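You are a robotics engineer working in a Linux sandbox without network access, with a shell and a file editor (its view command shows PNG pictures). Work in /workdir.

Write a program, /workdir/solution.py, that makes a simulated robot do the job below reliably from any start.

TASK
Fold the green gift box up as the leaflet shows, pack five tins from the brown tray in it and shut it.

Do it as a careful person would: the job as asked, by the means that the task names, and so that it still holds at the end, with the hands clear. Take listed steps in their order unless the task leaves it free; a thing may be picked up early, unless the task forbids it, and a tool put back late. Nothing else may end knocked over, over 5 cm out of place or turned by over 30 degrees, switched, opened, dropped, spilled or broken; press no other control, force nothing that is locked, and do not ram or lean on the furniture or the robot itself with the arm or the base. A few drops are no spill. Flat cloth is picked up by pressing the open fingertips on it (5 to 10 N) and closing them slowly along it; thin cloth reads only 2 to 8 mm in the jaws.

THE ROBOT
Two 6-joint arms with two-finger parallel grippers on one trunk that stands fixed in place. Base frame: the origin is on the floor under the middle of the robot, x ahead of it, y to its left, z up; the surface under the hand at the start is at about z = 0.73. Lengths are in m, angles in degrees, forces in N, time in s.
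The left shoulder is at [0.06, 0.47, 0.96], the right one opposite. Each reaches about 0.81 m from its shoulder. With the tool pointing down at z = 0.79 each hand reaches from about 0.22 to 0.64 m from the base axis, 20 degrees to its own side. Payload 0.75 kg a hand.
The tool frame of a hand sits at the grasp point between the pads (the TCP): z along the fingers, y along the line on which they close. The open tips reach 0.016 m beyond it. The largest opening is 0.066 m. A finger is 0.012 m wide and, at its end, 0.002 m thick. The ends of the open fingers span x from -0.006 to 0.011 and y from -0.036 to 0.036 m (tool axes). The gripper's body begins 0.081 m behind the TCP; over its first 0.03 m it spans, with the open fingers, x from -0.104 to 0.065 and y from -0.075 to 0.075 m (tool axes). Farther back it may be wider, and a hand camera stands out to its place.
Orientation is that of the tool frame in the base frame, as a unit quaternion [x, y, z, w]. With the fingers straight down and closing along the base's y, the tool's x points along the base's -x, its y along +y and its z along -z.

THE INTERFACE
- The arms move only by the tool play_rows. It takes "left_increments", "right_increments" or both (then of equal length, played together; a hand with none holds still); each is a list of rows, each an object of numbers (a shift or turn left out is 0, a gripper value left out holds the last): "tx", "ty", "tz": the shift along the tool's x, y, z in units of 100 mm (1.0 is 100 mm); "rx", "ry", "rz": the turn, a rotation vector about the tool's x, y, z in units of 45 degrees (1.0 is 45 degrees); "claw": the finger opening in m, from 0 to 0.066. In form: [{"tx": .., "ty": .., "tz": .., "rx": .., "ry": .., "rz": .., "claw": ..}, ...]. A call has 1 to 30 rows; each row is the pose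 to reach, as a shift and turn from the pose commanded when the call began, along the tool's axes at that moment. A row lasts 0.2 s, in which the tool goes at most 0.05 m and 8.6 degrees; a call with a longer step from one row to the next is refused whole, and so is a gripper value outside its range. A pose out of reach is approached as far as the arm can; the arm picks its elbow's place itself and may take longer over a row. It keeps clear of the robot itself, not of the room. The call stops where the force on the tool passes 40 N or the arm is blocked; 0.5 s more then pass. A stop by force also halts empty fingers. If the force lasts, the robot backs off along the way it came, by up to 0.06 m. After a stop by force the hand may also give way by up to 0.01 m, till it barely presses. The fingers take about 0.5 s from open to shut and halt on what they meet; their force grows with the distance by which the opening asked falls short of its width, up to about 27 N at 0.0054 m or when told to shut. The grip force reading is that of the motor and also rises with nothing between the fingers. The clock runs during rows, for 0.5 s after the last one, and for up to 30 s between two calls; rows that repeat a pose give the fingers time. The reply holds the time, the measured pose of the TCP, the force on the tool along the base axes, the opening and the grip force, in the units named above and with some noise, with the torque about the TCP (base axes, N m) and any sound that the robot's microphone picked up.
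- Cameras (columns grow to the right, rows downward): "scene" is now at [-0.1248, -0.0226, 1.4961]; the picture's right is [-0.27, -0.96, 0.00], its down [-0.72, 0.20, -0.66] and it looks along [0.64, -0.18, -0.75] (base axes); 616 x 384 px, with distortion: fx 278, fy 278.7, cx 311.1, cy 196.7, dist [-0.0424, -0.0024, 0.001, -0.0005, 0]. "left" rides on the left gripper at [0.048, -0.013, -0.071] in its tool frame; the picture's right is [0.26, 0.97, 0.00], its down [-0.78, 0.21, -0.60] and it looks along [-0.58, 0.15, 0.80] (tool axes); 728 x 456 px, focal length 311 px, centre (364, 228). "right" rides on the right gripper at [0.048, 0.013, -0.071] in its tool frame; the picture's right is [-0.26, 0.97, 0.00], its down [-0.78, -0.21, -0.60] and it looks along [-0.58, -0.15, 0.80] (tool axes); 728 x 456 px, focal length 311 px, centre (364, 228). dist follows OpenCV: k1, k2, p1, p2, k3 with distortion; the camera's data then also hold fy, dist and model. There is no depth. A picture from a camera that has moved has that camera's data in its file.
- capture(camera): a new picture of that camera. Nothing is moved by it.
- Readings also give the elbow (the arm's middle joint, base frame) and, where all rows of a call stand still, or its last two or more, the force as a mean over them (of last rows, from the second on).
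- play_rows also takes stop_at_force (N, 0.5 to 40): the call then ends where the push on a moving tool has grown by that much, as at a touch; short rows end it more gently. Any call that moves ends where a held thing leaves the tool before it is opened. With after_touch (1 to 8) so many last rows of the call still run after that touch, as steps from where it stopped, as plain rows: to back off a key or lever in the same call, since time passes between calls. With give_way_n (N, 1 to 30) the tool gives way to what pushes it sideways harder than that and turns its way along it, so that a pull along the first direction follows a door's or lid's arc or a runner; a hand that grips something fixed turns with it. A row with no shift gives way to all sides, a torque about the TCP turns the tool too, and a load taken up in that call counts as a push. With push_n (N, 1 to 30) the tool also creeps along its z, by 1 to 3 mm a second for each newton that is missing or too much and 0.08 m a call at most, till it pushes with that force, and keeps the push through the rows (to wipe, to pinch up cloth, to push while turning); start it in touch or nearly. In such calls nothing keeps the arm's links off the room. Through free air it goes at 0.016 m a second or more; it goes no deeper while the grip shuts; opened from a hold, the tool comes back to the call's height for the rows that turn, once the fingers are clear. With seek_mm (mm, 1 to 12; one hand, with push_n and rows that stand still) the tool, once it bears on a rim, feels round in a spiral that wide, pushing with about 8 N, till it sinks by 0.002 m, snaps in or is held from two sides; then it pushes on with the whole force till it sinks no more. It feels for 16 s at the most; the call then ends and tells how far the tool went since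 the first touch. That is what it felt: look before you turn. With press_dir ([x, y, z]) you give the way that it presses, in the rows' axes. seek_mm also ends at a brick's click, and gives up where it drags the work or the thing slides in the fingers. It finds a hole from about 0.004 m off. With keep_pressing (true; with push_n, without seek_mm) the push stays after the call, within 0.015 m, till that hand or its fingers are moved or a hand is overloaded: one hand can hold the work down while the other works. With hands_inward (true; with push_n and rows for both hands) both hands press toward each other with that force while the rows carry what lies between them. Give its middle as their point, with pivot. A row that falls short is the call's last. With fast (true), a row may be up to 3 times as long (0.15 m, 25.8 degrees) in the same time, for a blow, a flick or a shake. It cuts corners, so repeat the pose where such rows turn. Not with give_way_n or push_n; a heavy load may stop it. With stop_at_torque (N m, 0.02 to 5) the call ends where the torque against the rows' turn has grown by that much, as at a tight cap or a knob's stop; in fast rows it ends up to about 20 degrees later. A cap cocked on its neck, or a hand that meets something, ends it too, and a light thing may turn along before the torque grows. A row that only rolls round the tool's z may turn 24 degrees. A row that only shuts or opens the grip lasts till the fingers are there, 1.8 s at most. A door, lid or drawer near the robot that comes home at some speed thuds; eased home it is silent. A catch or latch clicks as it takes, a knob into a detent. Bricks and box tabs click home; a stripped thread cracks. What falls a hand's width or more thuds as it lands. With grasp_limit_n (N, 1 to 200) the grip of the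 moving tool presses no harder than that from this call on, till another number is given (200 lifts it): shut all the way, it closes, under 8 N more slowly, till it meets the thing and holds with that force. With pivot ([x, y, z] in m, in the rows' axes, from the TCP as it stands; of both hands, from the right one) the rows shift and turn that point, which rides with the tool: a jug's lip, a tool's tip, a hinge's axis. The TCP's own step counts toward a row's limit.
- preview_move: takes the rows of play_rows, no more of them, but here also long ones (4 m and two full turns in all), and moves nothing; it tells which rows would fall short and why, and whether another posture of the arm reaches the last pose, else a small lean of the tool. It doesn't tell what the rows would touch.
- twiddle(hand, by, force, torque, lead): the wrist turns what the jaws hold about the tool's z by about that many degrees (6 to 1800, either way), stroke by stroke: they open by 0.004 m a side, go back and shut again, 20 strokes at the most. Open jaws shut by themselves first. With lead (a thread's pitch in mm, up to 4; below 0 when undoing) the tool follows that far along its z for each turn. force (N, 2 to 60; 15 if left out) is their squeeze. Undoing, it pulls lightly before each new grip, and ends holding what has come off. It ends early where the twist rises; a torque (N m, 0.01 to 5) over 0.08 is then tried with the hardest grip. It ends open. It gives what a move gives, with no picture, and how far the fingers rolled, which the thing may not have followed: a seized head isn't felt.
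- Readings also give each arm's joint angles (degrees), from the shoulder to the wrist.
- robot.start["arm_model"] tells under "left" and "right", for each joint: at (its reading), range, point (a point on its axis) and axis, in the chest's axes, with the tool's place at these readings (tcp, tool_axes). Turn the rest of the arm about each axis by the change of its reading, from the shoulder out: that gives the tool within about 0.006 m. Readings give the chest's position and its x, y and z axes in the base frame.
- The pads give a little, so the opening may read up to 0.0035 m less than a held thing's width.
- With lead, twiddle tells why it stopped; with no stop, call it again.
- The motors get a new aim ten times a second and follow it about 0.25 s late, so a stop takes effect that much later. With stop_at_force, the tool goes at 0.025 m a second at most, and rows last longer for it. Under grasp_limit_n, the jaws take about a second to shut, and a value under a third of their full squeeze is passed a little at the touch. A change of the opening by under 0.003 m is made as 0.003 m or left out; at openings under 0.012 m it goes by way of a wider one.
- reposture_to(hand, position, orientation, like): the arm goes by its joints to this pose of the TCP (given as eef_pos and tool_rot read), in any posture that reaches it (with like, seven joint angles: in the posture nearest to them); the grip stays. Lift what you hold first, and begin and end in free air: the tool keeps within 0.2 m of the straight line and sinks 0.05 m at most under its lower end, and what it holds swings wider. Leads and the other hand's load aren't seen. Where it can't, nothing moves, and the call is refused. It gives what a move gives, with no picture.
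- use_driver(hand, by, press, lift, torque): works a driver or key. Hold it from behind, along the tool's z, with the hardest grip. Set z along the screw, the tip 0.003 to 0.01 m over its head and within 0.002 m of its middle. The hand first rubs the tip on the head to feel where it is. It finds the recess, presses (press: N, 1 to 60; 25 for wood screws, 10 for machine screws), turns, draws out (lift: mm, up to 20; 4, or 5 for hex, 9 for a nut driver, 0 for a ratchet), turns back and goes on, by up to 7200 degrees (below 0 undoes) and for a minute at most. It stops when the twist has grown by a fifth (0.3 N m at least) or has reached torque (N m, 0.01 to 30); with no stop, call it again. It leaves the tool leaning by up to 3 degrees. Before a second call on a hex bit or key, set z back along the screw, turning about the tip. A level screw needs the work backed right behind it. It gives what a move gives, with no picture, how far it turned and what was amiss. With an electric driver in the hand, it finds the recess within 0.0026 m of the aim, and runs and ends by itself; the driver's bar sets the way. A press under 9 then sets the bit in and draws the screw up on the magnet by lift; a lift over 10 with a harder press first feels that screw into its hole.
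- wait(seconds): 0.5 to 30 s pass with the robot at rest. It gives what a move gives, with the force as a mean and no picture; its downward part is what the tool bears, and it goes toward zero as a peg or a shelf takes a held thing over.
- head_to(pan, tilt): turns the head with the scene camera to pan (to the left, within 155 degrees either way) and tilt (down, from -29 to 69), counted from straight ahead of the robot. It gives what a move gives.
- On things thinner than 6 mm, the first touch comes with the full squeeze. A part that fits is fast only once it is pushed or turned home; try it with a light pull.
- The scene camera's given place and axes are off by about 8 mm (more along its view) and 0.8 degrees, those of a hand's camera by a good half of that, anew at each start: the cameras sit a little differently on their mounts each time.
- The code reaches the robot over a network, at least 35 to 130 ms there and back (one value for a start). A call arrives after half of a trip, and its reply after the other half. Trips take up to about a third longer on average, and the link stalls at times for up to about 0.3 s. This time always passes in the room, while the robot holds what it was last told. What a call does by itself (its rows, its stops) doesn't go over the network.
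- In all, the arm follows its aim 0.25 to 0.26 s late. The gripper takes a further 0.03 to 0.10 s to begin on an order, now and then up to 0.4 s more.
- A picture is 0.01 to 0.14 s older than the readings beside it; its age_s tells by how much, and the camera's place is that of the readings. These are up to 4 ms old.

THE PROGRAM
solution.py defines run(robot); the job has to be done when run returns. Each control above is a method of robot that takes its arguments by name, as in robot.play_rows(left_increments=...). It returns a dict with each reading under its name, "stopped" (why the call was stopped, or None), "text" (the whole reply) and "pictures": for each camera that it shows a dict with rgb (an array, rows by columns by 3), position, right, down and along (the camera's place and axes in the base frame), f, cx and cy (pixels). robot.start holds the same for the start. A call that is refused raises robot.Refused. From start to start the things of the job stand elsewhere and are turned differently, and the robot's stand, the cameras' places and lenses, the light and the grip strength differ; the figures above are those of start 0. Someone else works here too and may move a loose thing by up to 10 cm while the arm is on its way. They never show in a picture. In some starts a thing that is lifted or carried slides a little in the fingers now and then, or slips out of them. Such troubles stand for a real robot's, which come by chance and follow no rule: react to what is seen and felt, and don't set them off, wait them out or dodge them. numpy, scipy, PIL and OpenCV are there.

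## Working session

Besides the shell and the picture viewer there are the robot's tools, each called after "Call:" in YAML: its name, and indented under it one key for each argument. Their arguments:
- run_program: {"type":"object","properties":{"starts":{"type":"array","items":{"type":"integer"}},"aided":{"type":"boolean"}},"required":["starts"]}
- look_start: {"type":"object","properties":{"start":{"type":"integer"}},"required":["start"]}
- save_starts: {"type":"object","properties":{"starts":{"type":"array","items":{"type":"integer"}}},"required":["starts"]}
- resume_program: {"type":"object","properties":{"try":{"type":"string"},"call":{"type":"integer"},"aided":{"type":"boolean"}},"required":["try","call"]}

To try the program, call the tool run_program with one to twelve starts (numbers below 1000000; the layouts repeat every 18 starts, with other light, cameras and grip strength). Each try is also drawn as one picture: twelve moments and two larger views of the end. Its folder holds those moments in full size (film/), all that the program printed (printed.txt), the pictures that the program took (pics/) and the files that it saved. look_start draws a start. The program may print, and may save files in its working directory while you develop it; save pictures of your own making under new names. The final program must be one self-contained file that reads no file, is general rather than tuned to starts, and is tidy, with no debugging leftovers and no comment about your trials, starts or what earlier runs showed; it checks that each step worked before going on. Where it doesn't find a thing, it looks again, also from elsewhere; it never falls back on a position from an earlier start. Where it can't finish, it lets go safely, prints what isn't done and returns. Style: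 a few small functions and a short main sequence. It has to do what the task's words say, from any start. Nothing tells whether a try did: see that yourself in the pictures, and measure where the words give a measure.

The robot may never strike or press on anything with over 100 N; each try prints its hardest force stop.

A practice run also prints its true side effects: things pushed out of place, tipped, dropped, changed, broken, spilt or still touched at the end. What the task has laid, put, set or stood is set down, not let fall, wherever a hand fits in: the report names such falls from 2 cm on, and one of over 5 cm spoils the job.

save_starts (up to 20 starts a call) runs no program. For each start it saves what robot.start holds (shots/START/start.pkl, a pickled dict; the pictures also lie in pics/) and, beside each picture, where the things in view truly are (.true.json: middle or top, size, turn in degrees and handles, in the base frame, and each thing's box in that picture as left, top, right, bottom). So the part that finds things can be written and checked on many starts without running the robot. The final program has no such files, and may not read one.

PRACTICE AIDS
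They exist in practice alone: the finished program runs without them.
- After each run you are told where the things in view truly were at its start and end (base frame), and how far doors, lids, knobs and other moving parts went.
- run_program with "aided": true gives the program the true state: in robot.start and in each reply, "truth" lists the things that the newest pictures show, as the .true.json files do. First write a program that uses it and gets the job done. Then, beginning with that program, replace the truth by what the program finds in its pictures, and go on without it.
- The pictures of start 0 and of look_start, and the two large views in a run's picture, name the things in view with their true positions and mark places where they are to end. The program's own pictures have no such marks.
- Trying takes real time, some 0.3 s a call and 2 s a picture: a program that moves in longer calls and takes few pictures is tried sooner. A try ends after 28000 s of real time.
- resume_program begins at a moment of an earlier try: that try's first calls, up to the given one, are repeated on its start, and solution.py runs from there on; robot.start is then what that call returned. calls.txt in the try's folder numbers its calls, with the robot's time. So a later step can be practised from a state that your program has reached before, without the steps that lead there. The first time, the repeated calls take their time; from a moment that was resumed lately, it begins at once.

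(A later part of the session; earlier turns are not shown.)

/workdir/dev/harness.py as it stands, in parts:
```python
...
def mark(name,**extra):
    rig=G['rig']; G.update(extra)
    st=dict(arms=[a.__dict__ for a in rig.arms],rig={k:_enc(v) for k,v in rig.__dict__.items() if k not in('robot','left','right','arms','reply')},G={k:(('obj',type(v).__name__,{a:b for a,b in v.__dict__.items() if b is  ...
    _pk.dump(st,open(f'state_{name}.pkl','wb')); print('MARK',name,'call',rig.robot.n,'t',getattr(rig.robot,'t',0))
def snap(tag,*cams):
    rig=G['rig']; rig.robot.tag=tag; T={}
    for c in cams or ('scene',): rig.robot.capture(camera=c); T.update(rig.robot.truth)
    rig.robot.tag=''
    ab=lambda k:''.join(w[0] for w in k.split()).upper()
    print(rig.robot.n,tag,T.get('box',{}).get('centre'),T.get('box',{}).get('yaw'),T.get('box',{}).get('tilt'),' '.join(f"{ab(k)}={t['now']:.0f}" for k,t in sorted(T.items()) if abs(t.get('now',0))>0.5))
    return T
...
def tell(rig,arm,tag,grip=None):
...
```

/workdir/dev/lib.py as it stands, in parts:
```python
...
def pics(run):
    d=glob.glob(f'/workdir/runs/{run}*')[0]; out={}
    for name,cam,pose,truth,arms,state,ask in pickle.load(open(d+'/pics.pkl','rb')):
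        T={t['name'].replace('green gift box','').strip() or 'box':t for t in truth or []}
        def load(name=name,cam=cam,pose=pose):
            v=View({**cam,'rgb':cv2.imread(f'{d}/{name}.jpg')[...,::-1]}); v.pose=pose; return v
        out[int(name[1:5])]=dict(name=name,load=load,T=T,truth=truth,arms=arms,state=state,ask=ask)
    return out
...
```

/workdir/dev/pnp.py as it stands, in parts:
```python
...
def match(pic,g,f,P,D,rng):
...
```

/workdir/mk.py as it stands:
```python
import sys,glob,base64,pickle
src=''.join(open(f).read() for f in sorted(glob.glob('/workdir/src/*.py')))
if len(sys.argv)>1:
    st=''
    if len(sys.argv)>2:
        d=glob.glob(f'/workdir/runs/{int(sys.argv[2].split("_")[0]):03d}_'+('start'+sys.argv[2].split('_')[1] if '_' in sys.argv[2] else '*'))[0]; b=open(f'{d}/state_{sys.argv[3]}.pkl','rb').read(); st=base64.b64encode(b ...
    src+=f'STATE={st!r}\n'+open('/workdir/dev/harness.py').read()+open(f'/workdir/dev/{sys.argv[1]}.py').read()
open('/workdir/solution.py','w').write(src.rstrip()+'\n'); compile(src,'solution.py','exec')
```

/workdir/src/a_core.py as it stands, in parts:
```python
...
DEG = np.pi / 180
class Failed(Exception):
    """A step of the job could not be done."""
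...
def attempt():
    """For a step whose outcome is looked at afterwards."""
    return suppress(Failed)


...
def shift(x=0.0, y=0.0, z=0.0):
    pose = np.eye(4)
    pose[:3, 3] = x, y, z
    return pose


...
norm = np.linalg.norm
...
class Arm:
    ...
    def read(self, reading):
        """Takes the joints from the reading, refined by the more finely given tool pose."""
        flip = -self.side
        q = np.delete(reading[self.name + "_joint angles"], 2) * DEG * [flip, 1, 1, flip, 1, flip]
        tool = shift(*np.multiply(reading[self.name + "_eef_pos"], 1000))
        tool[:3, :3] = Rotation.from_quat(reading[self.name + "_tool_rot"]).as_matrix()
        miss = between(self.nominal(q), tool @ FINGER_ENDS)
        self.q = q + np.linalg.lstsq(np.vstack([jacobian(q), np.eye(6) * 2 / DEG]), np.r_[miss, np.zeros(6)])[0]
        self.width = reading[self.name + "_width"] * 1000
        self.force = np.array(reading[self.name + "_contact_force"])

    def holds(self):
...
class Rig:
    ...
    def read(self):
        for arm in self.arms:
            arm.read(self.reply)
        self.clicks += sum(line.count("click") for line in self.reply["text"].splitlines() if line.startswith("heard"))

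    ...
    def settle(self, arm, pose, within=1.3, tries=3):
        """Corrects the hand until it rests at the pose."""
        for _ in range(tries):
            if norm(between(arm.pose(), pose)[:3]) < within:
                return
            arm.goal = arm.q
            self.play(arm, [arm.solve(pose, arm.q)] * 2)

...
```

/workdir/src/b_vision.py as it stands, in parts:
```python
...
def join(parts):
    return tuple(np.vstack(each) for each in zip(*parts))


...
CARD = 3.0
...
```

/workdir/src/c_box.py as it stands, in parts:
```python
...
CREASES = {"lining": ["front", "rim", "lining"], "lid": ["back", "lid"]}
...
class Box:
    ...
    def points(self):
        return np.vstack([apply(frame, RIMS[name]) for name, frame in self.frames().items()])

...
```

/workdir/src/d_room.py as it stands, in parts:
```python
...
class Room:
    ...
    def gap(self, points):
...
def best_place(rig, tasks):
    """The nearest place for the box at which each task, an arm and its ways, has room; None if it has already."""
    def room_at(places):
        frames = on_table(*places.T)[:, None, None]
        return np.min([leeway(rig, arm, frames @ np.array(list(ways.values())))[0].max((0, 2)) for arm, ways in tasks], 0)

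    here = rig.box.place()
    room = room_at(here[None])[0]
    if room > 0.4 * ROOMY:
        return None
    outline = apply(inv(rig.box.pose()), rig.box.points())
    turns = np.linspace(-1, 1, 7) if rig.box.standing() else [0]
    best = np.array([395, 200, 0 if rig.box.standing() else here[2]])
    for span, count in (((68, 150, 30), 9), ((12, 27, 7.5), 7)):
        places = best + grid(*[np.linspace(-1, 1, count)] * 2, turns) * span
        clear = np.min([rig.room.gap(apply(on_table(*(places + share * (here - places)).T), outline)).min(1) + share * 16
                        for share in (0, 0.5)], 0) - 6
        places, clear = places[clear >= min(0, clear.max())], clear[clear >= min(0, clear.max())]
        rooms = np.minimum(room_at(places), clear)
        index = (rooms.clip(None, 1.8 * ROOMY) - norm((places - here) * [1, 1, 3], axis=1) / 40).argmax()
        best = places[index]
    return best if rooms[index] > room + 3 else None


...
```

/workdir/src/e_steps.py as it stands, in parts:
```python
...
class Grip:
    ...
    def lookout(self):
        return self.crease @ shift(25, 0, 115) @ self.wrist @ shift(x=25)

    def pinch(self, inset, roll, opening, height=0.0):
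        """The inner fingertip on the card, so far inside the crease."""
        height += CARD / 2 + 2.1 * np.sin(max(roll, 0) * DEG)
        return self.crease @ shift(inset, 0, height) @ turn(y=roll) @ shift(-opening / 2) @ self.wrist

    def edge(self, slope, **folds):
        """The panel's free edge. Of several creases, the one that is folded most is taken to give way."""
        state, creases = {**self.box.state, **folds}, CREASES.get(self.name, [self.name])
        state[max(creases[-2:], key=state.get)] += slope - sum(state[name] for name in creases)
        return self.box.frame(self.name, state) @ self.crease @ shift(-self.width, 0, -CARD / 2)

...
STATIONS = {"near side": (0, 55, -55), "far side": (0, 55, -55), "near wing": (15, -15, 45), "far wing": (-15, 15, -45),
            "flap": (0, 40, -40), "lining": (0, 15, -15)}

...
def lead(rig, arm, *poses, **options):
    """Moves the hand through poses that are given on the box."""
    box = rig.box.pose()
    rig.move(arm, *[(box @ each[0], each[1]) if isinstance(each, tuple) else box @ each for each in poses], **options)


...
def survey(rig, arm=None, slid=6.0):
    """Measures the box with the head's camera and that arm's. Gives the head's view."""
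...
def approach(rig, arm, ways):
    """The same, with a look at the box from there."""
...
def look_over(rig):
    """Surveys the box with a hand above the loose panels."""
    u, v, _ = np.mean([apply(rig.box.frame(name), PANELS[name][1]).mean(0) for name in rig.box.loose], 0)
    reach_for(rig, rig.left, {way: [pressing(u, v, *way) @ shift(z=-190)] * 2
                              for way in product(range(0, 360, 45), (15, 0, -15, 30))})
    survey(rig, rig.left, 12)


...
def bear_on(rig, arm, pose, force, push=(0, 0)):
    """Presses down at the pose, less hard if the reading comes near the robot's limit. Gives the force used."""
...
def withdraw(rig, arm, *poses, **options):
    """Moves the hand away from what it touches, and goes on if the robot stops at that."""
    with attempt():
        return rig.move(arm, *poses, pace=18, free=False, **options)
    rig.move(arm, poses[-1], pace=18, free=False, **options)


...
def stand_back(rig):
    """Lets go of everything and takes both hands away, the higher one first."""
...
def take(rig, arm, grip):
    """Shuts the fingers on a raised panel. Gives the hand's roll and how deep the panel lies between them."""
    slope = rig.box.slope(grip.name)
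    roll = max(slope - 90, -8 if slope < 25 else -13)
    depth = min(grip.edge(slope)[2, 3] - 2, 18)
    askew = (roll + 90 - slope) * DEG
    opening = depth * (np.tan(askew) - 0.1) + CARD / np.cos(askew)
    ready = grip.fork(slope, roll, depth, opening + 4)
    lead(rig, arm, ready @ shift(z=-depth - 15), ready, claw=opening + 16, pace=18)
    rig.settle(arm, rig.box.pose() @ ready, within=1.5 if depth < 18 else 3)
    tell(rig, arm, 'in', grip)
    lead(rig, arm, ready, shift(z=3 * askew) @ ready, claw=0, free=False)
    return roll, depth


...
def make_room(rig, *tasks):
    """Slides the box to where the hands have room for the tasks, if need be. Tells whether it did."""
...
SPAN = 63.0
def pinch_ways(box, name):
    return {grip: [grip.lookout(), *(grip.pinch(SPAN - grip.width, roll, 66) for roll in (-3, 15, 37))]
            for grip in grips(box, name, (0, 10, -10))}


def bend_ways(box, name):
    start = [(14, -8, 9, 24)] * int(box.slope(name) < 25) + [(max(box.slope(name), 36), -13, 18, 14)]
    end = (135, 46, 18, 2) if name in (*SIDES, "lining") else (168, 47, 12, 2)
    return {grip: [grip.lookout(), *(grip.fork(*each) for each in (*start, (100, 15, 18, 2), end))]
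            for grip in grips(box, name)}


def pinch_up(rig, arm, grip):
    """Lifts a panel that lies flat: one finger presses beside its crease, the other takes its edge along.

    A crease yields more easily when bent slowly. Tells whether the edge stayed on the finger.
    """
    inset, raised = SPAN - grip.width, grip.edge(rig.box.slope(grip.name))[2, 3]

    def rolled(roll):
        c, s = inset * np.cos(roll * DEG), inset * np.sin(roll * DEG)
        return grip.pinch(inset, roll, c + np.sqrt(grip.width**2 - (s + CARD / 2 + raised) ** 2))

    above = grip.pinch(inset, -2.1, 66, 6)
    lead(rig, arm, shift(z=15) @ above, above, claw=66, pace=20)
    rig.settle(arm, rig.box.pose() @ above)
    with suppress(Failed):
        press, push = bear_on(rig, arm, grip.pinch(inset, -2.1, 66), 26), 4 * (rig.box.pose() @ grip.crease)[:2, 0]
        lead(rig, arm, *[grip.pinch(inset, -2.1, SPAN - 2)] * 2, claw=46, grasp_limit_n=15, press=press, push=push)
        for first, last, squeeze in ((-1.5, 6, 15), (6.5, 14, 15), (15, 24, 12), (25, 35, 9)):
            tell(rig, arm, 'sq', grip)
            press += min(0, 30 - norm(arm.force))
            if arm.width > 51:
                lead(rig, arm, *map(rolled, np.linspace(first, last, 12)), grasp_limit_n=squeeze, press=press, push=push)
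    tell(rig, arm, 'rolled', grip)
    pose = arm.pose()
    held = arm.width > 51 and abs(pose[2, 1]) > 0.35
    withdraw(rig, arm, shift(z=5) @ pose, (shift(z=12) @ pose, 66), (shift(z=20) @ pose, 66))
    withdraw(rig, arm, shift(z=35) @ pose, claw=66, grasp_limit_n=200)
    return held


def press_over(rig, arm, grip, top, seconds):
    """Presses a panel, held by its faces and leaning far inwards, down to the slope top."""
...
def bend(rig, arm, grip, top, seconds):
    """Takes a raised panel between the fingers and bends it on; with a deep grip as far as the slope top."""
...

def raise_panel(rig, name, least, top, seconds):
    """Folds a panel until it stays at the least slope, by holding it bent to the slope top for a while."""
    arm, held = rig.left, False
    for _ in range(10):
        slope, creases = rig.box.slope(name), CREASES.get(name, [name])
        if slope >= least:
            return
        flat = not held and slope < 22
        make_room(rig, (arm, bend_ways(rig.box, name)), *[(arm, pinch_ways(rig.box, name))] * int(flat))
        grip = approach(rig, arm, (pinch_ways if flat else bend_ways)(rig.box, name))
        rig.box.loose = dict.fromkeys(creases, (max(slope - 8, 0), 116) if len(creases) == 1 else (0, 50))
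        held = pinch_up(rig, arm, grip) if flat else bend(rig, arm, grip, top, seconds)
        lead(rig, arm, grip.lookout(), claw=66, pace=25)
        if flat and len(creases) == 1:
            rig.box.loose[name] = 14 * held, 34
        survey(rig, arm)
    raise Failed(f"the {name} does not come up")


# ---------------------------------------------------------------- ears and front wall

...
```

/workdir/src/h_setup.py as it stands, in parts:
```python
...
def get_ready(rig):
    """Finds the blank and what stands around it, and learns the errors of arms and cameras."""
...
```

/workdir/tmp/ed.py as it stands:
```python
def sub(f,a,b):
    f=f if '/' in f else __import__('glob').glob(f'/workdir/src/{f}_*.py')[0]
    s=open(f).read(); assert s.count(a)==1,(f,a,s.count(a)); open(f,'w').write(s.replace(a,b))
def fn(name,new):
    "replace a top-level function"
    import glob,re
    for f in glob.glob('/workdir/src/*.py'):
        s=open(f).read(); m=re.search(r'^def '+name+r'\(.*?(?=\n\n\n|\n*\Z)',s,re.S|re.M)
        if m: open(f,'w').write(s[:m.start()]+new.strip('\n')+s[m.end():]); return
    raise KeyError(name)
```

```bash
cd /workdir && mkdir -p old/src6 && cp src/*.py old/src6/ && ls runs/055_start5 | grep -v '^v0' && grep -h '!!' runs/055_start0/printed.txt runs/055_start13/printed.txt | cut -c1-220 | head -12 && python3 - <<'E'
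import pickle,glob
for s in (0,3,10,12,13):
    P=pickle.load(open(f'/workdir/runs/055_start{s}/pics.pkl','rb')); out=[]
    for p in P:
        T={t['name'].replace('green gift box','').strip():t for t in p[3] or []}
        if 'inner wall' in T and 'wall top' in T and 'front wall' in T:
            a=tuple(round(T[k]['now']) for k in('front wall','wall top','inner wall'))
            if any(a) and (not out or out[-1][1]!=a): out.append((p[0][1:5],a))
    print(s,' '.join(f'{n}:{a[0]},{a[1]},{a[2]}' for n,a in out[:14]))
E
```

```text
calls.txt
film
film.png
pics
pics.pkl
printed.txt
solution.py
state_ready.pkl
trace.pkl
   !! 385 heard: click, click
   !! 381 left hand out of reach, approached as far as the arm can: row 1 (row 1: the arm would meet the other arm; short by 0.026 m and 3.0 degrees)
   !! 395 heard: thud
0 0263:-1,0,0 0300:0,0,9 0312:1,1,34 0321:1,1,54 0393:90,82,97
3 0266:-1,0,1 0272:-1,0,0 0304:0,0,9 0314:-1,-1,8 0327:0,0,11 0394:0,0,12 0444:0,1,12 0471:0,1,11 0482:0,1,12 0509:0,0,11 0523:0,0,12 0537:0,1,14 0587:0,0,14 0602:0,1,14
10 0258:-1,0,1 0327:0,0,6 0343:0,0,12 0358:0,0,13 0387:0,1,14 0399:0,0,13 0412:0,1,14 0425:0,0,13 0437:0,1,13 0452:0,0,13 0524:1,1,13 0537:0,0,13 0577:0,1,13 0611:0,0,13
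12 0098:1,0,0 0292:0,0,8 0300:0,0,10 0315:0,0,9 0357:0,0,10 0370:0,0,11 0400:0,0,17 0412:0,0,18 0512:0,1,18 0617:0,0,18 0632:0,1,18
13 0299:0,0,8 0312:0,1,31 0321:1,1,54 0343:0,1,54 0382:90,60,120 0397:50,33,72 0421:86,28,76 0422:91,27,74 0435:52,29,72 0466:41,24,45 0468:40,24,45 0481:33,26,49 0519:88,36,67 0520:91,36,66
```

```bash
cd /workdir && cat > tmp/e1.py <<'E'
exec(open('/workdir/tmp/ed.py').read())
sub('a','''        self.force = np.array(reading[self.name + "_contact_force"])
''','''        self.squeeze = reading[self.name + "_finger_force"]
        self.force = np.array(reading[self.name + "_contact_force"])
''')
sub('e','''            "flap": (0, 40, -40), "lining": (0, 15, -15)}''','''            "flap": (0, 40, -40)}''')
sub('e','''        """The panel's free edge. Of several creases, the one that is folded most is taken to give way."""
        state, creases = {**self.box.state, **folds}, CREASES.get(self.name, [self.name])
        state[max(creases[-2:], key=state.get)] += slope - sum(state[name] for name in creases)
''','''        """The panel's free edge, with its own crease giving way."""
        state = {**self.box.state, **folds}
        state[self.name] += slope - sum(state[name] for name in CREASES.get(self.name, [self.name]))
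''')
sub('e','''    roll = max(slope - 90, -8 if slope < 25 else -13)
    depth = min(grip.edge(slope)[2, 3] - 2, 18)
''','''    roll = max(slope - 90, -13)
    depth = min(grip.edge(slope)[2, 3] - 1.2, 18)
''')
sub('e','[(14, -8, 9, 24)]','[(14, -13, 10, 24)]')
sub('e','for roll in (-3, 15, 37))','for roll in (-3, 15, 40))')
fn('pinch_up','''
def pinch_up(rig, arm, grip):
    """Lifts a panel that lies flat: one finger presses beside its crease, the other takes its edge along.

    A crease yields more easily when bent slowly. Gives the slope to which the edge stayed on the finger.
    """
    inset, raised, reached = SPAN - grip.width, grip.edge(rig.box.slope(grip.name))[2, 3], 0

    def rolled(roll):
        c, s = inset * np.cos(roll * DEG), inset * np.sin(roll * DEG)
        return grip.pinch(inset, roll, min(arm.width + 2, c + np.sqrt(grip.width**2 - (s + CARD / 2 + raised) ** 2)))

    above = grip.pinch(inset, -2.1, 66, 6)
    lead(rig, arm, shift(z=15) @ above, above, claw=66, pace=20)
    rig.settle(arm, rig.box.pose() @ above)
    with attempt():
        press, push = bear_on(rig, arm, grip.pinch(inset, -2.1, 66), 26), 4 * (rig.box.pose() @ grip.crease)[:2, 0]
        lead(rig, arm, *[grip.pinch(inset, -2.1, SPAN - 2)] * 2, claw=46, grasp_limit_n=15, press=press, push=push)
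        tell(rig, arm, 'sq', grip)
        for first, last, squeeze in ((-1.5, 6, 15), (6.5, 14, 15), (15, 25, 13), (26, 38, 11)):
            press += min(0, 30 - norm(arm.force))
            lead(rig, arm, *map(rolled, np.linspace(first, last, 12)), grasp_limit_n=squeeze, press=press, push=push)
            tell(rig, arm, 'sq', grip)
            if arm.squeeze < 3:
                break
            reached = last
    pose = arm.pose()
    withdraw(rig, arm, shift(z=5) @ pose, (shift(z=12) @ pose, 66), (shift(z=20) @ pose, 66))
    withdraw(rig, arm, shift(z=35) @ pose, claw=66, grasp_limit_n=200)
    return reached
''')
fn('raise_panel','''
def raise_panel(rig, name, least, top, seconds):
    """Folds a panel until it stays at the least slope, by holding it bent to the slope top for a while."""
    arm, lost = rig.left, False
    for _ in range(12):
        slope = rig.box.slope(name)
        if slope >= least:
            return
        flat = slope < (24 if lost else 7)
        make_room(rig, (arm, bend_ways(rig.box, name)), *[(arm, pinch_ways(rig.box, name))] * int(flat))
        grip = approach(rig, arm, (pinch_ways if flat else bend_ways)(rig.box, name))
        rig.box.loose = {name: (max(slope - 6, 0), 116)}
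        if flat:
            rig.box.loose, lost = {name: (max(slope - 3, pinch_up(rig, arm, grip) - 30, 0), 36)}, False
        else:
            lost = not bend(rig, arm, grip, top, seconds)
        lead(rig, arm, grip.lookout(), claw=66, pace=25)
        survey(rig, arm)
    raise Failed(f"the {name} does not come up")
''')
sub('e','Gives the slope to which the edge stayed on the finger.','Gives the roll up to which the edge stayed on the finger.')
sub('d','''    room = room_at(here[None])[0]
''','''    room = min(room_at(here[None])[0], here[0] - 290, rig.room.gap(rig.box.points()).min() + 2)
''')
E
python3 tmp/e1.py && cat > dev/x17.py <<'E'
def experiment(rig):
    if not rig.box:
        get_ready(rig); mark('ready',next=1)
    for name in ["lining","far wing","near wing","far side","near side"]:
        try: raise_panel(rig,name,26,120,0)
        except Failed as e:
            print('Setback',e); stand_back(rig); look_over(rig)
    snap('end')
E
cat > tmp/pin.py <<'E'
import re,sys,glob
for d in sorted(glob.glob(f'/workdir/runs/{sys.argv[1]}*')):
    cur=[];k=0;line={};fk=[]
    for l in open(d+'/printed.txt'):
        m=re.match(r'\.\s+(\d+) (sq|in|roll)\s+\[\[(\S+), (\S+)\], \[(\S+), (\S+)\]\] w (\S+) g (\S+) F \[(.*)\]',l)
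        if m: cur.append(m.groups()); continue
        if cur and ' see ' in l:
            r=re.findall(r'(\w+ side|lining|\w+ wing|flap)=(\S+)',l)[:1]
            if r:
                n,v=r[0]
                if cur[0][1]=='sq':
                    t='P'+str(sum(float(c[7])>=3 for c in cur[1:]))
                    if len(sys.argv)>2: print(d[-2:],cur[0][0],'x',cur[0][4],'z',cur[0][3],cur[0][5],'Fz',cur[0][8].split()[2],' '.join(f'{c[6]}/{float(c[7]):.0f}' for c in cur),n,v)
                else: t='B'+('' if float(cur[-1][6])>0.8 else 'x')
                line.setdefault(n,[]).append(f'{t}>{v}')
            cur=[]
    print(d.split('start')[-1],' | '.join(''.join(w[0] for w in n.split()).upper()+' '+' '.join(v) for n,v in line.items()))
E
python3 mk.py x17
```

```text
(no output)
```

Call:
run_program:
  starts: [1,2,4,5,7,9]
  aided: true

```text
start 1: the program ran to its end; ended at 343 s after 235 calls; force stops 0; side effects: none; picture: runs/056_start1/film.png
truly, at the start (base frame, m): green gift box middle [0.382, 0.29, 0.731], turned -17.0 degrees; tin middle [0.446, -0.112, 0.749], turned -122.0 degrees; green gift box inside top [0.383, 0.292, 0.733], turned -17.0 degrees; tin middle [0.383, -0.146, 0.749], turned -147.0 degrees; tin middle [0.508, -0.149, 0.749], turned -72.0 degrees; tin middle [0.385, -0.074, 0.749], turned -172.0 degrees; tin middle [0.444, -0.183, 0.749], turned -97.0 degrees; green gift box wall top middle [0.34, 0.151, 0.731], turned to -0.0 degrees (shut 90.0, open 0.0); green gift box inner wall middle [0.332, 0.125, 0.731], turned to 0.0 degrees (shut 90.0, open 0.0); green gift box front wall middle [0.348, 0.179, 0.731], turned to -0.0 degrees (shut 90.0, open 0.0); green gift box left front ear middle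 [0.241, 0.21, 0.731], turned to -0.0 degrees (shut 90.0, open 0.0); green gift box right front ear middle [0.455, 0.146, 0.731], turned to -0.0 degrees (shut 90.0, open 0.0); green gift box left side middle [0.275, 0.323, 0.731], turned to 0.0 degrees (shut 90.0, open 0.0); green gift box right side middle [0.489, 0.258, 0.731], turned to 0.0 degrees (shut 90.0, open 0.0); brown tray middle [0.43, -0.138, 0.737], turned -122.0 degrees; green gift box back wall middle [0.416, 0.402, 0.731], turned to -0.0 degrees (shut 90.0, open 0.0)
truly, at the end (base frame, m): green gift box middle [0.374, 0.364, 0.732], turned 38.0 degrees; tin middle [0.446, -0.112, 0.749], turned -122.0 degrees; green gift box inside top [0.373, 0.365, 0.733], turned 38.0 degrees; tin middle [0.383, -0.146, 0.749], turned -147.0 degrees; tin middle [0.508, -0.149, 0.749], turned -72.0 degrees; tin middle [0.385, -0.074, 0.749], turned -172.0 degrees; tin middle [0.444, -0.183, 0.749], turned -97.0 degrees; green gift box left side middle [0.296, 0.302, 0.753], turned to 58.3 degrees (shut 90.0, open 0.0); green gift box left front ear middle [0.369, 0.21, 0.753], turned to 0.3 degrees (shut 90.0, open 0.0); green gift box front wall middle [0.447, 0.272, 0.732], turned to 0.2 degrees (shut 90.0, open 0.0); green gift box inner wall middle [0.476, 0.236, 0.751], turned to 51.2 degrees (shut 90.0, open 0.0); green gift box wall top middle [0.464, 0.25, 0.732], turned to 0.9 degrees (shut 90.0, open 0.0); green gift box left back ear middle [0.224, 0.393, 0.753], turned to 0.5 degrees (shut 90.0, open 0.0); green gift box right side middle [0.452, 0.426, 0.753], turned to 59.4 degrees (shut 90.0, open 0.0); green gift box back wall middle [0.301, 0.455, 0.732], turned to -0.1 degrees (shut 90.0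, open 0.0); green gift box right front ear middle [0.525, 0.334, 0.753], turned to 0.2 degrees (shut 90.0, open 0.0)
truly, parts that move: green gift box wall top turns from 90 (shut) to 0 (open) degrees: -0 at the start, -0 to 14.7 on the way, 0.9 at the end; green gift box inner wall turns from 90 (shut) to 0 (open) degrees: 0 at the start, 0 to 103.1 on the way, 51.2 at the end; green gift box front wall turns from 90 (shut) to 0 (open) degrees: -0 at the start, -0.1 to 3.3 on the way, 0.2 at the end; green gift box left front ear turns from 90 (shut) to 0 (open) degrees: -0 at the start, -0 to 0.5 on the way, 0.3 at the end; green gift box right front ear turns from 90 (shut) to 0 (open) degrees: -0 at the start, -0 to 0.2 on the way, 0.2 at the end; green gift box left side turns from 90 (shut) to 0 (open) degrees: 0 at the start, 0 to 116.7 on the way, 58.3 at the end; green gift box right side turns from 90 (shut) to 0 (open) degrees: 0 at the start, 0 to 117.3 on the way, 59.4 at the end; green gift box back wall turns from 90 (shut) to 0 (open) degrees: -0 at the start, -0.9 to 0.5 on the way, -0.1 at the end
                                                                                                                                                                                                                                                                                                                                                                                                                                                                                                                                                                                                                                                                                                                                                                                                                                                                                                                                                                                                                                                                                                                                                                                                                                                                                                             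                                                                                                                                                                                                                                                                                                                                                                                                                                                                                                                                                                                                                                                                                                                                                                                                                                                                                                                                                                                                                                                                                                                                                                                                                                                                                     .

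start 2: the program ran to its end; ended at 402 s after 278 calls; force stops 0; side effects: none; picture: runs/056_start2/film.png
truly, at the start (base frame, m): green gift box middle [0.305, 0.266, 0.731], turned 18.0 degrees; tin middle [0.3, -0.11, 0.749], turned 88.0 degrees; green gift box inside top [0.304, 0.267, 0.733], turned 18.0 degrees; tin middle [0.367, -0.215, 0.749], turned 13.0 degrees; tin middle [0.364, -0.143, 0.749], turned 38.0 degrees; tin middle [0.239, -0.148, 0.749], turned 113.0 degrees; tin middle [0.303, -0.181, 0.749], turned 63.0 degrees; green gift box wall top middle [0.35, 0.128, 0.731], turned to -0.0 degrees (shut 90.0, open 0.0); green gift box front wall middle [0.341, 0.155, 0.731], turned to -0.0 degrees (shut 90.0, open 0.0); green gift box inner wall middle [0.358, 0.101, 0.731], turned to 0.0 degrees (shut 90.0, open 0.0); green gift box left front ear middle [0.235, 0.119, 0.731], turned to -0.0 degrees (shut 90.0, open 0.0); green gift box right front ear middle [0.447, 0.188, 0.731], turned to -0.0 degrees (shut 90.0, open 0.0); brown tray middle [0.317, -0.154, 0.737], turned 63.0 degrees; green gift box left side middle [0.199, 0.231, 0.731], turned to 0.0 degrees (shut 90.0, open 0.0); green gift box right side middle [0.411, 0.3, 0.731], turned to 0.0 degrees (shut 90.0, open 0.0); green gift box back wall middle [0.269, 0.377, 0.731], turned to -0.0 degrees (shut 90.0, open 0.0)
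truly, at the end (base frame, m): green gift box middle [0.406, 0.269, 0.732], turned 18.0 degrees; tin middle [0.3, -0.11, 0.749], turned 88.0 degrees; green gift box inside top [0.406, 0.271, 0.733], turned 18.0 degrees; tin middle [0.367, -0.215, 0.749], turned 13.0 degrees; tin middle [0.364, -0.143, 0.749], turned 38.0 degrees; tin middle [0.239, -0.148, 0.749], turned 113.0 degrees; tin middle [0.303, -0.181, 0.749], turned 63.0 degrees; green gift box left side middle [0.311, 0.238, 0.753], turned to 58.0 degrees (shut 90.0, open 0.0); green gift box left back ear middle [0.275, 0.349, 0.753], turned to 0.1 degrees (shut 90.0, open 0.0); green gift box back wall middle [0.37, 0.38, 0.732], turned to -0.2 degrees (shut 90.0, open 0.0); green gift box left front ear middle [0.347, 0.126, 0.753], turned to -0.1 degrees (shut 90.0, open 0.0); green gift box right side middle [0.501, 0.3, 0.753], turned to 59.3 degrees (shut 90.0, open 0.0); green gift box front wall middle [0.442, 0.158, 0.732], turned to 0.3 degrees (shut 90.0, open 0.0); green gift box right back ear middle [0.465, 0.41, 0.753], turned to 0.0 degrees (shut 90.0, open 0.0); green gift box wall top middle [0.451, 0.131, 0.732], turned to 0.8 degrees (shut 90.0, open 0.0); green gift box inner wall middle [0.456, 0.114, 0.752], turned to 53.6 degrees (shut 90.0, open 0.0)
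truly, parts that move: green gift box wall top turns from 90 (shut) to 0 (open) degrees: -0 at the start, -0 to 14.3 on the way, 0.8 at the end; green gift box front wall turns from 90 (shut) to 0 (open) degrees: -0 at the start, -0.1 to 1.6 on the way, 0.3 at the end; green gift box inner wall turns from 90 (shut) to 0 (open) degrees: 0 at the start, 0 to 105.4 on the way, 53.6 at the end; green gift box left front ear turns from 90 (shut) to 0 (open) degrees: -0 at the start, -0.1 to 0.2 on the way, -0.1 at the end; green gift box right front ear turns from 90 (shut) to 0 (open) degrees: -0 at the start, -0 to 0.1 on the way, 0.1 at the end; green gift box left side turns from 90 (shut) to 0 (open) degrees: 0 at the start, 0 to 115.9 on the way, 58 at the end; green gift box right side turns from 90 (shut) to 0 (open) degrees: 0 at the start, 0 to 117.3 on the way, 59.3 at the end; green gift box back wall turns from 90 (shut) to 0 (open) degrees: -0 at the start, -0.5 to -0 on the way, -0.2 at the end
                                                                                                                                                                                                                                                                                                                                                                                                                                                                                                                                                                                                                                                                                                                                                                                                                                                                                                                                                                                                                                                                                                                                                                                                                                                                                                                                                                                                                                   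                                                                                                                                                                                                                                                                                                                                                                                                                                                                                                                                                                                                                                                                                                                                                                                                                                                                                                                                                                                                                                                                                                                                                               .

start 4: the program ran to its end; ended at 390 s after 271 calls; force stops 0; side effects: none; picture: runs/056_start4/film.png
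truly, at the start (base frame, m): green gift box middle [0.402, 0.28, 0.731], turned 21.0 degrees; tin middle [0.353, -0.18, 0.749], turned -165.0 degrees; green gift box inside top [0.401, 0.282, 0.733], turned 21.0 degrees; tin middle [0.366, -0.109, 0.749], turned 145.0 degrees; tin middle [0.433, -0.084, 0.749], turned 120.0 degrees; tin middle [0.421, -0.155, 0.749], turned 170.0 degrees; tin middle [0.408, -0.226, 0.749], turned -140.0 degrees; green gift box left front ear middle [0.341, 0.13, 0.731], turned to -0.0 degrees (shut 90.0, open 0.0); green gift box left side middle [0.298, 0.239, 0.731], turned to 0.0 degrees (shut 90.0, open 0.0); green gift box front wall middle [0.444, 0.171, 0.731], turned to -0.0 degrees (shut 90.0, open 0.0); green gift box wall top middle [0.455, 0.145, 0.731], turned to -0.0 degrees (shut 90.0, open 0.0); green gift box inner wall middle [0.465, 0.119, 0.731], turned to 0.0 degrees (shut 90.0, open 0.0); brown tray middle [0.39, -0.15, 0.737], turned 170.0 degrees; green gift box left back ear middle [0.256, 0.348, 0.731], turned to 0.0 degrees (shut 90.0, open 0.0); green gift box right front ear middle [0.548, 0.211, 0.731], turned to -0.0 degrees (shut 90.0, open 0.0); green gift box back wall middle [0.359, 0.389, 0.731], turned to -0.0 degrees (shut 90.0, open 0.0)
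truly, at the end (base frame, m): green gift box middle [0.389, 0.203, 0.732], turned 29.0 degrees; tin middle [0.353, -0.18, 0.749], turned -165.0 degrees; green gift box inside top [0.388, 0.204, 0.733], turned 29.0 degrees; tin middle [0.366, -0.109, 0.749], turned 145.0 degrees; tin middle [0.433, -0.084, 0.749], turned 120.0 degrees; tin middle [0.421, -0.155, 0.749], turned 170.0 degrees; tin middle [0.408, -0.226, 0.749], turned -140.0 degrees; green gift box left side middle [0.301, 0.155, 0.753], turned to 57.6 degrees (shut 90.0, open 0.0); green gift box left front ear middle [0.358, 0.052, 0.753], turned to 0.6 degrees (shut 90.0, open 0.0); green gift box front wall middle [0.445, 0.1, 0.732], turned to 0.2 degrees (shut 90.0, open 0.0); green gift box left back ear middle [0.246, 0.257, 0.753], turned to 0.2 degrees (shut 90.0, open 0.0); green gift box wall top middle [0.458, 0.075, 0.732], turned to 0.9 degrees (shut 90.0, open 0.0); green gift box inner wall middle [0.467, 0.059, 0.751], turned to 50.9 degrees (shut 90.0, open 0.0); green gift box right side middle [0.477, 0.251, 0.753], turned to 57.2 degrees (shut 90.0, open 0.0); green gift box back wall middle [0.333, 0.305, 0.732], turned to -0.0 degrees (shut 90.0, open 0.0); green gift box right front ear middle [0.533, 0.147, 0.753], turned to 0.0 degrees (shut 90.0, open 0.0)
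truly, parts that move: green gift box left front ear turns from 90 (shut) to 0 (open) degrees: -0 at the start, -0 to 0.6 on the way, 0.6 at the end; green gift box left side turns from 90 (shut) to 0 (open) degrees: 0 at the start, 0 to 115.5 on the way, 57.6 at the end; green gift box front wall turns from 90 (shut) to 0 (open) degrees: -0 at the start, -0.1 to 5.7 on the way, 0.2 at the end; green gift box wall top turns from 90 (shut) to 0 (open) degrees: -0 at the start, -0 to 14.4 on the way, 0.9 at the end; green gift box inner wall turns from 90 (shut) to 0 (open) degrees: 0 at the start, -0.2 to 100.8 on the way, 50.9 at the end; green gift box left back ear turns from 90 (shut) to 0 (open) degrees: 0 at the start, 0 to 0.2 on the way, 0.2 at the end; green gift box right front ear turns from 90 (shut) to 0 (open) degrees: -0 at the start, -0 to -0 on the way, 0 at the end; green gift box back wall turns from 90 (shut) to 0 (open) degrees: -0 at the start, -1 to -0 on the way, -0 at the end
                                                                                                                                                                                                                                                                                                                                                                                                                                                                                                                                                                                                                                                                                                                                                                                                                                                                                                                                                                                                                                                                                                                                                                                                                                                                                                                                                                                                                                        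                                                                                                                                                                                                                                                                                                                                                                                                                                                                                                                                                                                                                                                                                                                                                                                                                                                                                                                                                                                                                                                                                                                                                          .

start 5: the program ran to its end; ended at 418 s after 308 calls; force stops 0; side effects: none; picture: runs/056_start5/film.png
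truly, at the start (base frame, m): green gift box middle [0.356, 0.345, 0.731], turned 27.0 degrees; tin middle [0.418, 0.015, 0.749], turned 20.0 degrees; green gift box inside top [0.355, 0.346, 0.733], turned 27.0 degrees; tin middle [0.382, -0.047, 0.749], turned -30.0 degrees; tin middle [0.418, -0.109, 0.749], turned -55.0 degrees; tin middle [0.346, -0.11, 0.749], turned -80.0 degrees; tin middle [0.454, -0.047, 0.749], turned -5.0 degrees; brown tray middle [0.409, -0.063, 0.737], turned -30.0 degrees; green gift box front wall middle [0.408, 0.24, 0.731], turned to -0.0 degrees (shut 90.0, open 0.0); green gift box wall top middle [0.421, 0.215, 0.731], turned to -0.0 degrees (shut 90.0, open 0.0); green gift box inner wall middle [0.433, 0.19, 0.731], turned to 0.0 degrees (shut 90.0, open 0.0); green gift box left front ear middle [0.309, 0.19, 0.731], turned to -0.0 degrees (shut 90.0, open 0.0); green gift box left side middle [0.256, 0.295, 0.731], turned to 0.0 degrees (shut 90.0, open 0.0); green gift box right front ear middle [0.508, 0.289, 0.731], turned to -0.0 degrees (shut 90.0, open 0.0); green gift box right side middle [0.456, 0.395, 0.731], turned to 0.0 degrees (shut 90.0, open 0.0); green gift box back wall middle [0.304, 0.449, 0.731], turned to -0.0 degrees (shut 90.0, open 0.0)
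truly, at the end (base frame, m): green gift box middle [0.433, 0.39, 0.732], turned 24.0 degrees; tin middle [0.418, 0.015, 0.749], turned 20.0 degrees; green gift box inside top [0.433, 0.391, 0.733], turned 24.0 degrees; tin middle [0.382, -0.047, 0.749], turned -30.0 degrees; tin middle [0.418, -0.109, 0.749], turned -55.0 degrees; tin middle [0.346, -0.11, 0.749], turned -80.0 degrees; tin middle [0.454, -0.047, 0.749], turned -5.0 degrees; green gift box left back ear middle [0.295, 0.454, 0.753], turned to 0.0 degrees (shut 90.0, open 0.0); green gift box left side middle [0.343, 0.348, 0.753], turned to 58.2 degrees (shut 90.0, open 0.0); green gift box back wall middle [0.385, 0.496, 0.732], turned to -0.0 degrees (shut 90.0, open 0.0); green gift box right back ear middle [0.481, 0.539, 0.748], turned to 0.0 degrees (shut 90.0, open 0.0); green gift box lid middle [0.339, 0.598, 0.731], turned to 0.0 degrees (shut 90.0, open 0.0); green gift box left lid wing middle [0.245, 0.559, 0.732], turned to 1.0 degrees (shut 90.0, open 0.0); green gift box right side middle [0.529, 0.433, 0.749], turned to 42.7 degrees (shut 90.0, open 0.0); green gift box left front ear middle [0.391, 0.241, 0.753], turned to 0.0 degrees (shut 90.0, open 0.0); green gift box front wall middle [0.482, 0.283, 0.732], turned to -0.0 degrees (shut 90.0, open 0.0)
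truly, parts that move: green gift box front wall turns from 90 (shut) to 0 (open) degrees: -0 at the start, -0.6 to 0.9 on the way, -0 at the end; green gift box wall top turns from 90 (shut) to 0 (open) degrees: -0 at the start, -1.1 to 13.8 on the way, 1 at the end; green gift box inner wall turns from 90 (shut) to 0 (open) degrees: 0 at the start, 0 to 107.8 on the way, 54.3 at the end; green gift box left front ear turns from 90 (shut) to 0 (open) degrees: -0 at the start, -0 to -0 on the way, 0 at the end; green gift box left side turns from 90 (shut) to 0 (open) degrees: 0 at the start, 0 to 116.8 on the way, 58.2 at the end; green gift box right front ear turns from 90 (shut) to 0 (open) degrees: -0 at the start, -0 to 0.1 on the way, 0 at the end; green gift box right side turns from 90 (shut) to 0 (open) degrees: 0 at the start, 0 to 87 on the way, 42.7 at the end; green gift box back wall turns from 90 (shut) to 0 (open) degrees: -0 at the start, -0.1 to 0.1 on the way, -0 at the end
                                                                                                                                                                                                                                                                                                                                                                                                                                                                                                                                                                                                                                                                                                                                                                                                                                                                                                                                                                                                                                                                                                                                                                                                                                                                                                                                                                                                                                              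                                                                                                                                                                                                                                                                                                                                                                                                                                                                                                                                                                                                                                                                                                                                                                                                                                                                                                                                                                                                                                                                                                                                                    .

start 7: the program ran to its end; ended at 477 s after 339 calls; force stops 0; side effects: none; picture: runs/056_start7/film.png
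truly, at the start (base frame, m): green gift box middle [0.421, 0.257, 0.731], turned -15.0 degrees; tin middle [0.37, -0.096, 0.749], turned 147.0 degrees; green gift box inside top [0.422, 0.258, 0.733], turned -15.0 degrees; tin middle [0.513, -0.078, 0.749], turned 47.0 degrees; tin middle [0.441, -0.087, 0.749], turned 97.0 degrees; tin middle [0.398, -0.03, 0.749], turned 122.0 degrees; tin middle [0.469, -0.021, 0.749], turned 72.0 degrees; brown tray middle [0.437, -0.056, 0.737], turned 97.0 degrees; green gift box inner wall middle [0.377, 0.09, 0.731], turned to 0.0 degrees (shut 90.0, open 0.0); green gift box front wall middle [0.392, 0.144, 0.731], turned to -0.0 degrees (shut 90.0, open 0.0); green gift box wall top middle [0.384, 0.117, 0.731], turned to -0.0 degrees (shut 90.0, open 0.0); green gift box left front ear middle [0.284, 0.172, 0.731], turned to -0.0 degrees (shut 90.0, open 0.0); green gift box left side middle [0.314, 0.285, 0.731], turned to 0.0 degrees (shut 90.0, open 0.0); green gift box right front ear middle [0.499, 0.115, 0.731], turned to -0.0 degrees (shut 90.0, open 0.0); green gift box right side middle [0.529, 0.228, 0.731], turned to 0.0 degrees (shut 90.0, open 0.0); green gift box back wall middle [0.451, 0.37, 0.731], turned to -0.0 degrees (shut 90.0, open 0.0)
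truly, at the end (base frame, m): green gift box middle [0.391, 0.374, 0.732], turned 37.0 degrees; tin middle [0.37, -0.096, 0.749], turned 147.0 degrees; green gift box inside top [0.39, 0.375, 0.733], turned 37.0 degrees; tin middle [0.513, -0.078, 0.749], turned 47.0 degrees; tin middle [0.441, -0.087, 0.749], turned 97.0 degrees; tin middle [0.398, -0.03, 0.749], turned 122.0 degrees; tin middle [0.469, -0.021, 0.749], turned 72.0 degrees; green gift box left side middle [0.311, 0.315, 0.753], turned to 58.7 degrees (shut 90.0, open 0.0); green gift box left front ear middle [0.381, 0.22, 0.753], turned to 0.0 degrees (shut 90.0, open 0.0); green gift box front wall middle [0.461, 0.28, 0.732], turned to 0.1 degrees (shut 90.0, open 0.0); green gift box inner wall middle [0.489, 0.243, 0.751], turned to 51.5 degrees (shut 90.0, open 0.0); green gift box wall top middle [0.477, 0.257, 0.732], turned to 0.2 degrees (shut 90.0, open 0.0); green gift box left back ear middle [0.242, 0.408, 0.753], turned to 0.4 degrees (shut 90.0, open 0.0); green gift box right side middle [0.471, 0.433, 0.753], turned to 58.3 degrees (shut 90.0, open 0.0); green gift box back wall middle [0.321, 0.468, 0.732], turned to -0.0 degrees (shut 90.0, open 0.0); green gift box right front ear middle [0.541, 0.339, 0.753], turned to -0.0 degrees (shut 90.0, open 0.0)
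truly, parts that move: green gift box inner wall turns from 90 (shut) to 0 (open) degrees: 0 at the start, 0 to 101 on the way, 51.5 at the end; green gift box front wall turns from 90 (shut) to 0 (open) degrees: -0 at the start, -0.1 to 5.2 on the way, 0.1 at the end; green gift box wall top turns from 90 (shut) to 0 (open) degrees: -0 at the start, -0 to 14.4 on the way, 0.2 at the end; green gift box left front ear turns from 90 (shut) to 0 (open) degrees: -0 at the start, -0 to 0.1 on the way, 0 at the end; green gift box left side turns from 90 (shut) to 0 (open) degrees: 0 at the start, 0 to 116.6 on the way, 58.7 at the end; green gift box right front ear turns from 90 (shut) to 0 (open) degrees: -0 at the start, -0 to -0 on the way, -0 at the end; green gift box right side turns from 90 (shut) to 0 (open) degrees: 0 at the start, 0 to 115.8 on the way, 58.3 at the end; green gift box back wall turns from 90 (shut) to 0 (open) degrees: -0 at the start, -0.2 to 0.2 on the way, -0 at the end
                                                                                                                                                                                                                                                                                                                                                                                                                                                                                                                                                                                                                                                                                                                                                                                                                                                                                                                                                                                                                                                                                                                                                                                                                                                                                                                                                                                                                                           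                                                                                                                                                                                                                                                                                                                                                                                                                                                                                                                                                                                                                                                                                                                                                                                                                                                                                                                                                                                                                                                                                                                                                       .

start 9: the program ran to its end; ended at 290 s after 191 calls; force stops 0; side effects: none; picture: runs/056_start9/film.png
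truly, at the start (base frame, m): green gift box middle [0.327, 0.263, 0.731], turned 4.0 degrees; tin middle [0.373, -0.025, 0.749], turned 28.0 degrees; green gift box inside top [0.327, 0.265, 0.733], turned 4.0 degrees; tin middle [0.345, -0.091, 0.749], turned -22.0 degrees; tin middle [0.417, -0.082, 0.749], turned 3.0 degrees; tin middle [0.389, -0.148, 0.749], turned -47.0 degrees; tin middle [0.318, -0.158, 0.749], turned -72.0 degrees; brown tray middle [0.374, -0.103, 0.737], turned -22.0 degrees; green gift box front wall middle [0.335, 0.147, 0.731], turned to -0.0 degrees (shut 90.0, open 0.0); green gift box right side middle [0.439, 0.271, 0.731], turned to 0.0 degrees (shut 90.0, open 0.0); green gift box wall top middle [0.337, 0.118, 0.731], turned to -0.0 degrees (shut 90.0, open 0.0); green gift box right front ear middle [0.446, 0.153, 0.731], turned to -0.0 degrees (shut 90.0, open 0.0); green gift box inner wall middle [0.339, 0.09, 0.731], turned to 0.0 degrees (shut 90.0, open 0.0); green gift box left side middle [0.216, 0.256, 0.731], turned to 0.0 degrees (shut 90.0, open 0.0); green gift box left front ear middle [0.224, 0.138, 0.731], turned to -0.0 degrees (shut 90.0, open 0.0); green gift box back wall middle [0.319, 0.38, 0.731], turned to -0.0 degrees (shut 90.0, open 0.0)
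truly, at the end (base frame, m): green gift box middle [0.313, 0.309, 0.732], turned 4.0 degrees; tin middle [0.373, -0.025, 0.749], turned 28.0 degrees; green gift box inside top [0.313, 0.311, 0.733], turned 4.0 degrees; tin middle [0.345, -0.091, 0.749], turned -22.0 degrees; tin middle [0.417, -0.082, 0.749], turned 3.0 degrees; tin middle [0.389, -0.148, 0.749], turned -47.0 degrees; tin middle [0.318, -0.158, 0.749], turned -72.0 degrees; green gift box right lid wing middle [0.396, 0.548, 0.736], turned to 14.5 degrees (shut 90.0, open 0.0); green gift box lid middle [0.296, 0.537, 0.731], turned to 0.0 degrees (shut 90.0, open 0.0); green gift box lid flap middle [0.288, 0.644, 0.732], turned to 0.1 degrees (shut 90.0, open 0.0); green gift box back wall middle [0.304, 0.426, 0.732], turned to -0.0 degrees (shut 90.0, open 0.0); green gift box right back ear middle [0.415, 0.434, 0.732], turned to 0.1 degrees (shut 90.0, open 0.0); green gift box right side middle [0.424, 0.318, 0.732], turned to 0.7 degrees (shut 90.0, open 0.0); yellow t-shirt middle [0.533, 0.785, 0.741], its own corners (two of the hem, then the upper outer ends) [[0.643, 0.813, 0.743], [0.642, 0.737, 0.738], [0.563, 0.719, 0.739], [0.562, 0.848, 0.741]], the middle of its top edge [0.645, 0.79, 0.739], 28% lying open; green gift box left side middle [0.202, 0.301, 0.732], turned to 0.0 degrees (shut 90.0, open 0.0)
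truly, parts that move: green gift box front wall turns from 90 (shut) to 0 (open) degrees: -0 at the start, -0.3 to 2 on the way, 1.1 at the end; green gift box right side turns from 90 (shut) to 0 (open) degrees: 0 at the start, 0 to 0.7 on the way, 0.7 at the end; green gift box wall top turns from 90 (shut) to 0 (open) degrees: -0 at the start, -0.8 to 12.9 on the way, 1.4 at the end; green gift box right front ear turns from 90 (shut) to 0 (open) degrees: -0 at the start, -0 to 0.1 on the way, 0.1 at the end; green gift box inner wall turns from 90 (shut) to 0 (open) degrees: 0 at the start, 0 to 107 on the way, 54.7 at the end; green gift box left side turns from 90 (shut) to 0 (open) degrees: 0 at the start, 0 to 0 on the way, 0 at the end; green gift box left front ear turns from 90 (shut) to 0 (open) degrees: -0 at the start, -0 to 0.1 on the way, 0 at the end; green gift box back wall turns from 90 (shut) to 0 (open) degrees: -0 at the start, -0.1 to -0 on the way, -0 at the end
                                                                                                                                                                                                                                                                                                                                                                                                                                                                                                                                                                                                                                                                                                                                                                                                                                                                                                                                                                                                                                                                                                                                                                                                                                                                                                                                                                                                                                                    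                                                                                                                                                                                                                                                                                                                                                                                                                                                                                                                                                                                                                                                                                                                                                                                                                                                                                                                                                                                                                                                                                                                                              .
```

```bash
cd /workdir && python3 tmp/pin.py 056; grep -HE 'Setback|EXC|ATTEMPT|SLIDE|!!' runs/056*/printed.txt | sed 's/runs.056_start//; s/.printed.txt//' | cut -c1-200 | head -50
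```

```text
1 L P4>15/14 B>54/52 | FW P4>25/26 B>61/61 | NW P4>27/27 | FS P1>-0/1 P4>21/21 B>59/60 | NS P4>20/21 B>58/58
2 L P4>19/14 B>57/55 | FW P4>31/25 | FS P4>19/22 B>62/60 | NS P1>2/0 P2>5/3 P4>19/20 B>58/58
4 L P4>14/15 B>53/52 | FW P3>11/21 B>59/59 | NW P4>23/26 B>59/58 | FS P4>16/22 B>57/58 | NS P4>20/21 B>58/58
5 L P4>11/9 Bx>9/8 P4>17/17 B>57/55 | FW P4>23/25 B>61/60 | NW P0>8/1 | FS P2>11/11 B>44/43 | NS P4>22/20 B>58/58
7 L P4>9/14 B>51/53 B>46/52 B>46/52 | FW P2>13/13 B>45/45 | NW P4>29/25 | FS P1>-2/0 P1>-2/0 P0>-1/0 P1>-1/0 P0>-1/0 P2>-0/1 P4>15/17 B>59/59 | NS P2>7/4 P4>21/24
9 L P4>9/9 Bx>10/8 P4>17/18 B>57/55 | FW P2>12/13 B>14/14
1:SLIDE [348.3 293.  -19.6] -> [349.  359.   37.5]
2:SLIDE [310.6 272.8  18. ] -> [361.  162.5  18. ]
2:SLIDE [352.3 170.4  17.4] -> [399.  284.   17.4]
2:SLIDE [390.6 260.5  17. ] -> [399. 284.  17.]
2:   !! 174 left hand out of reach, approached as far as the arm can: row 7 (row 7: the arm would meet the robot's body; short by 0.008 m and 0.0 degrees)
2:Setback the left arm fell short
4:SLIDE [389.1 277.9  21.3] -> [365.  377.   21.3]
4:SLIDE [380.5 360.7  21.9] -> [438.  171.5  21.9]
4:SLIDE [397.5 308.8  23.4] -> [438.  162.5  23.4]
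4:SLIDE [419.7 237.4  24.8] -> [438.  153.5  24.8]
4:SLIDE [449.6 170.6  24.2] -> [356.  200.   24.2]
5:SLIDE [342.6 379.2  23.8] -> [433.  377.   23.8]
5:SLIDE [404.3 376.8  23.6] -> [433.  377.   23.6]
5:SLIDE [428.7 377.4  24.4] -> [433.  377.   24.4]
5:   !! 233 left hand out of reach, approached as far as the arm can: row 8 (row 8: the arm would meet the robot's body; short by 0.003 m and 0.0 degrees)
5:Setback the left arm fell short
7:SLIDE [401.1 233.2 -15.7] -> [331.  266.  -15.7]
7:SLIDE [290.7 290.3 -28. ] -> [315. 266. -28.]
7:SLIDE [312.3 270.1 -28.9] -> [349.  359.   37.5]
9:Setback the left arm: stopped in row 5 (left hand): the held thing left the tool; the commanded pose is now the measured one
9:Setback the left hand has no room
9:EXC run:1761 > experiment:1826 > look_over:1020 TypeError: cannot unpack non-iterable numpy.float64 object
```

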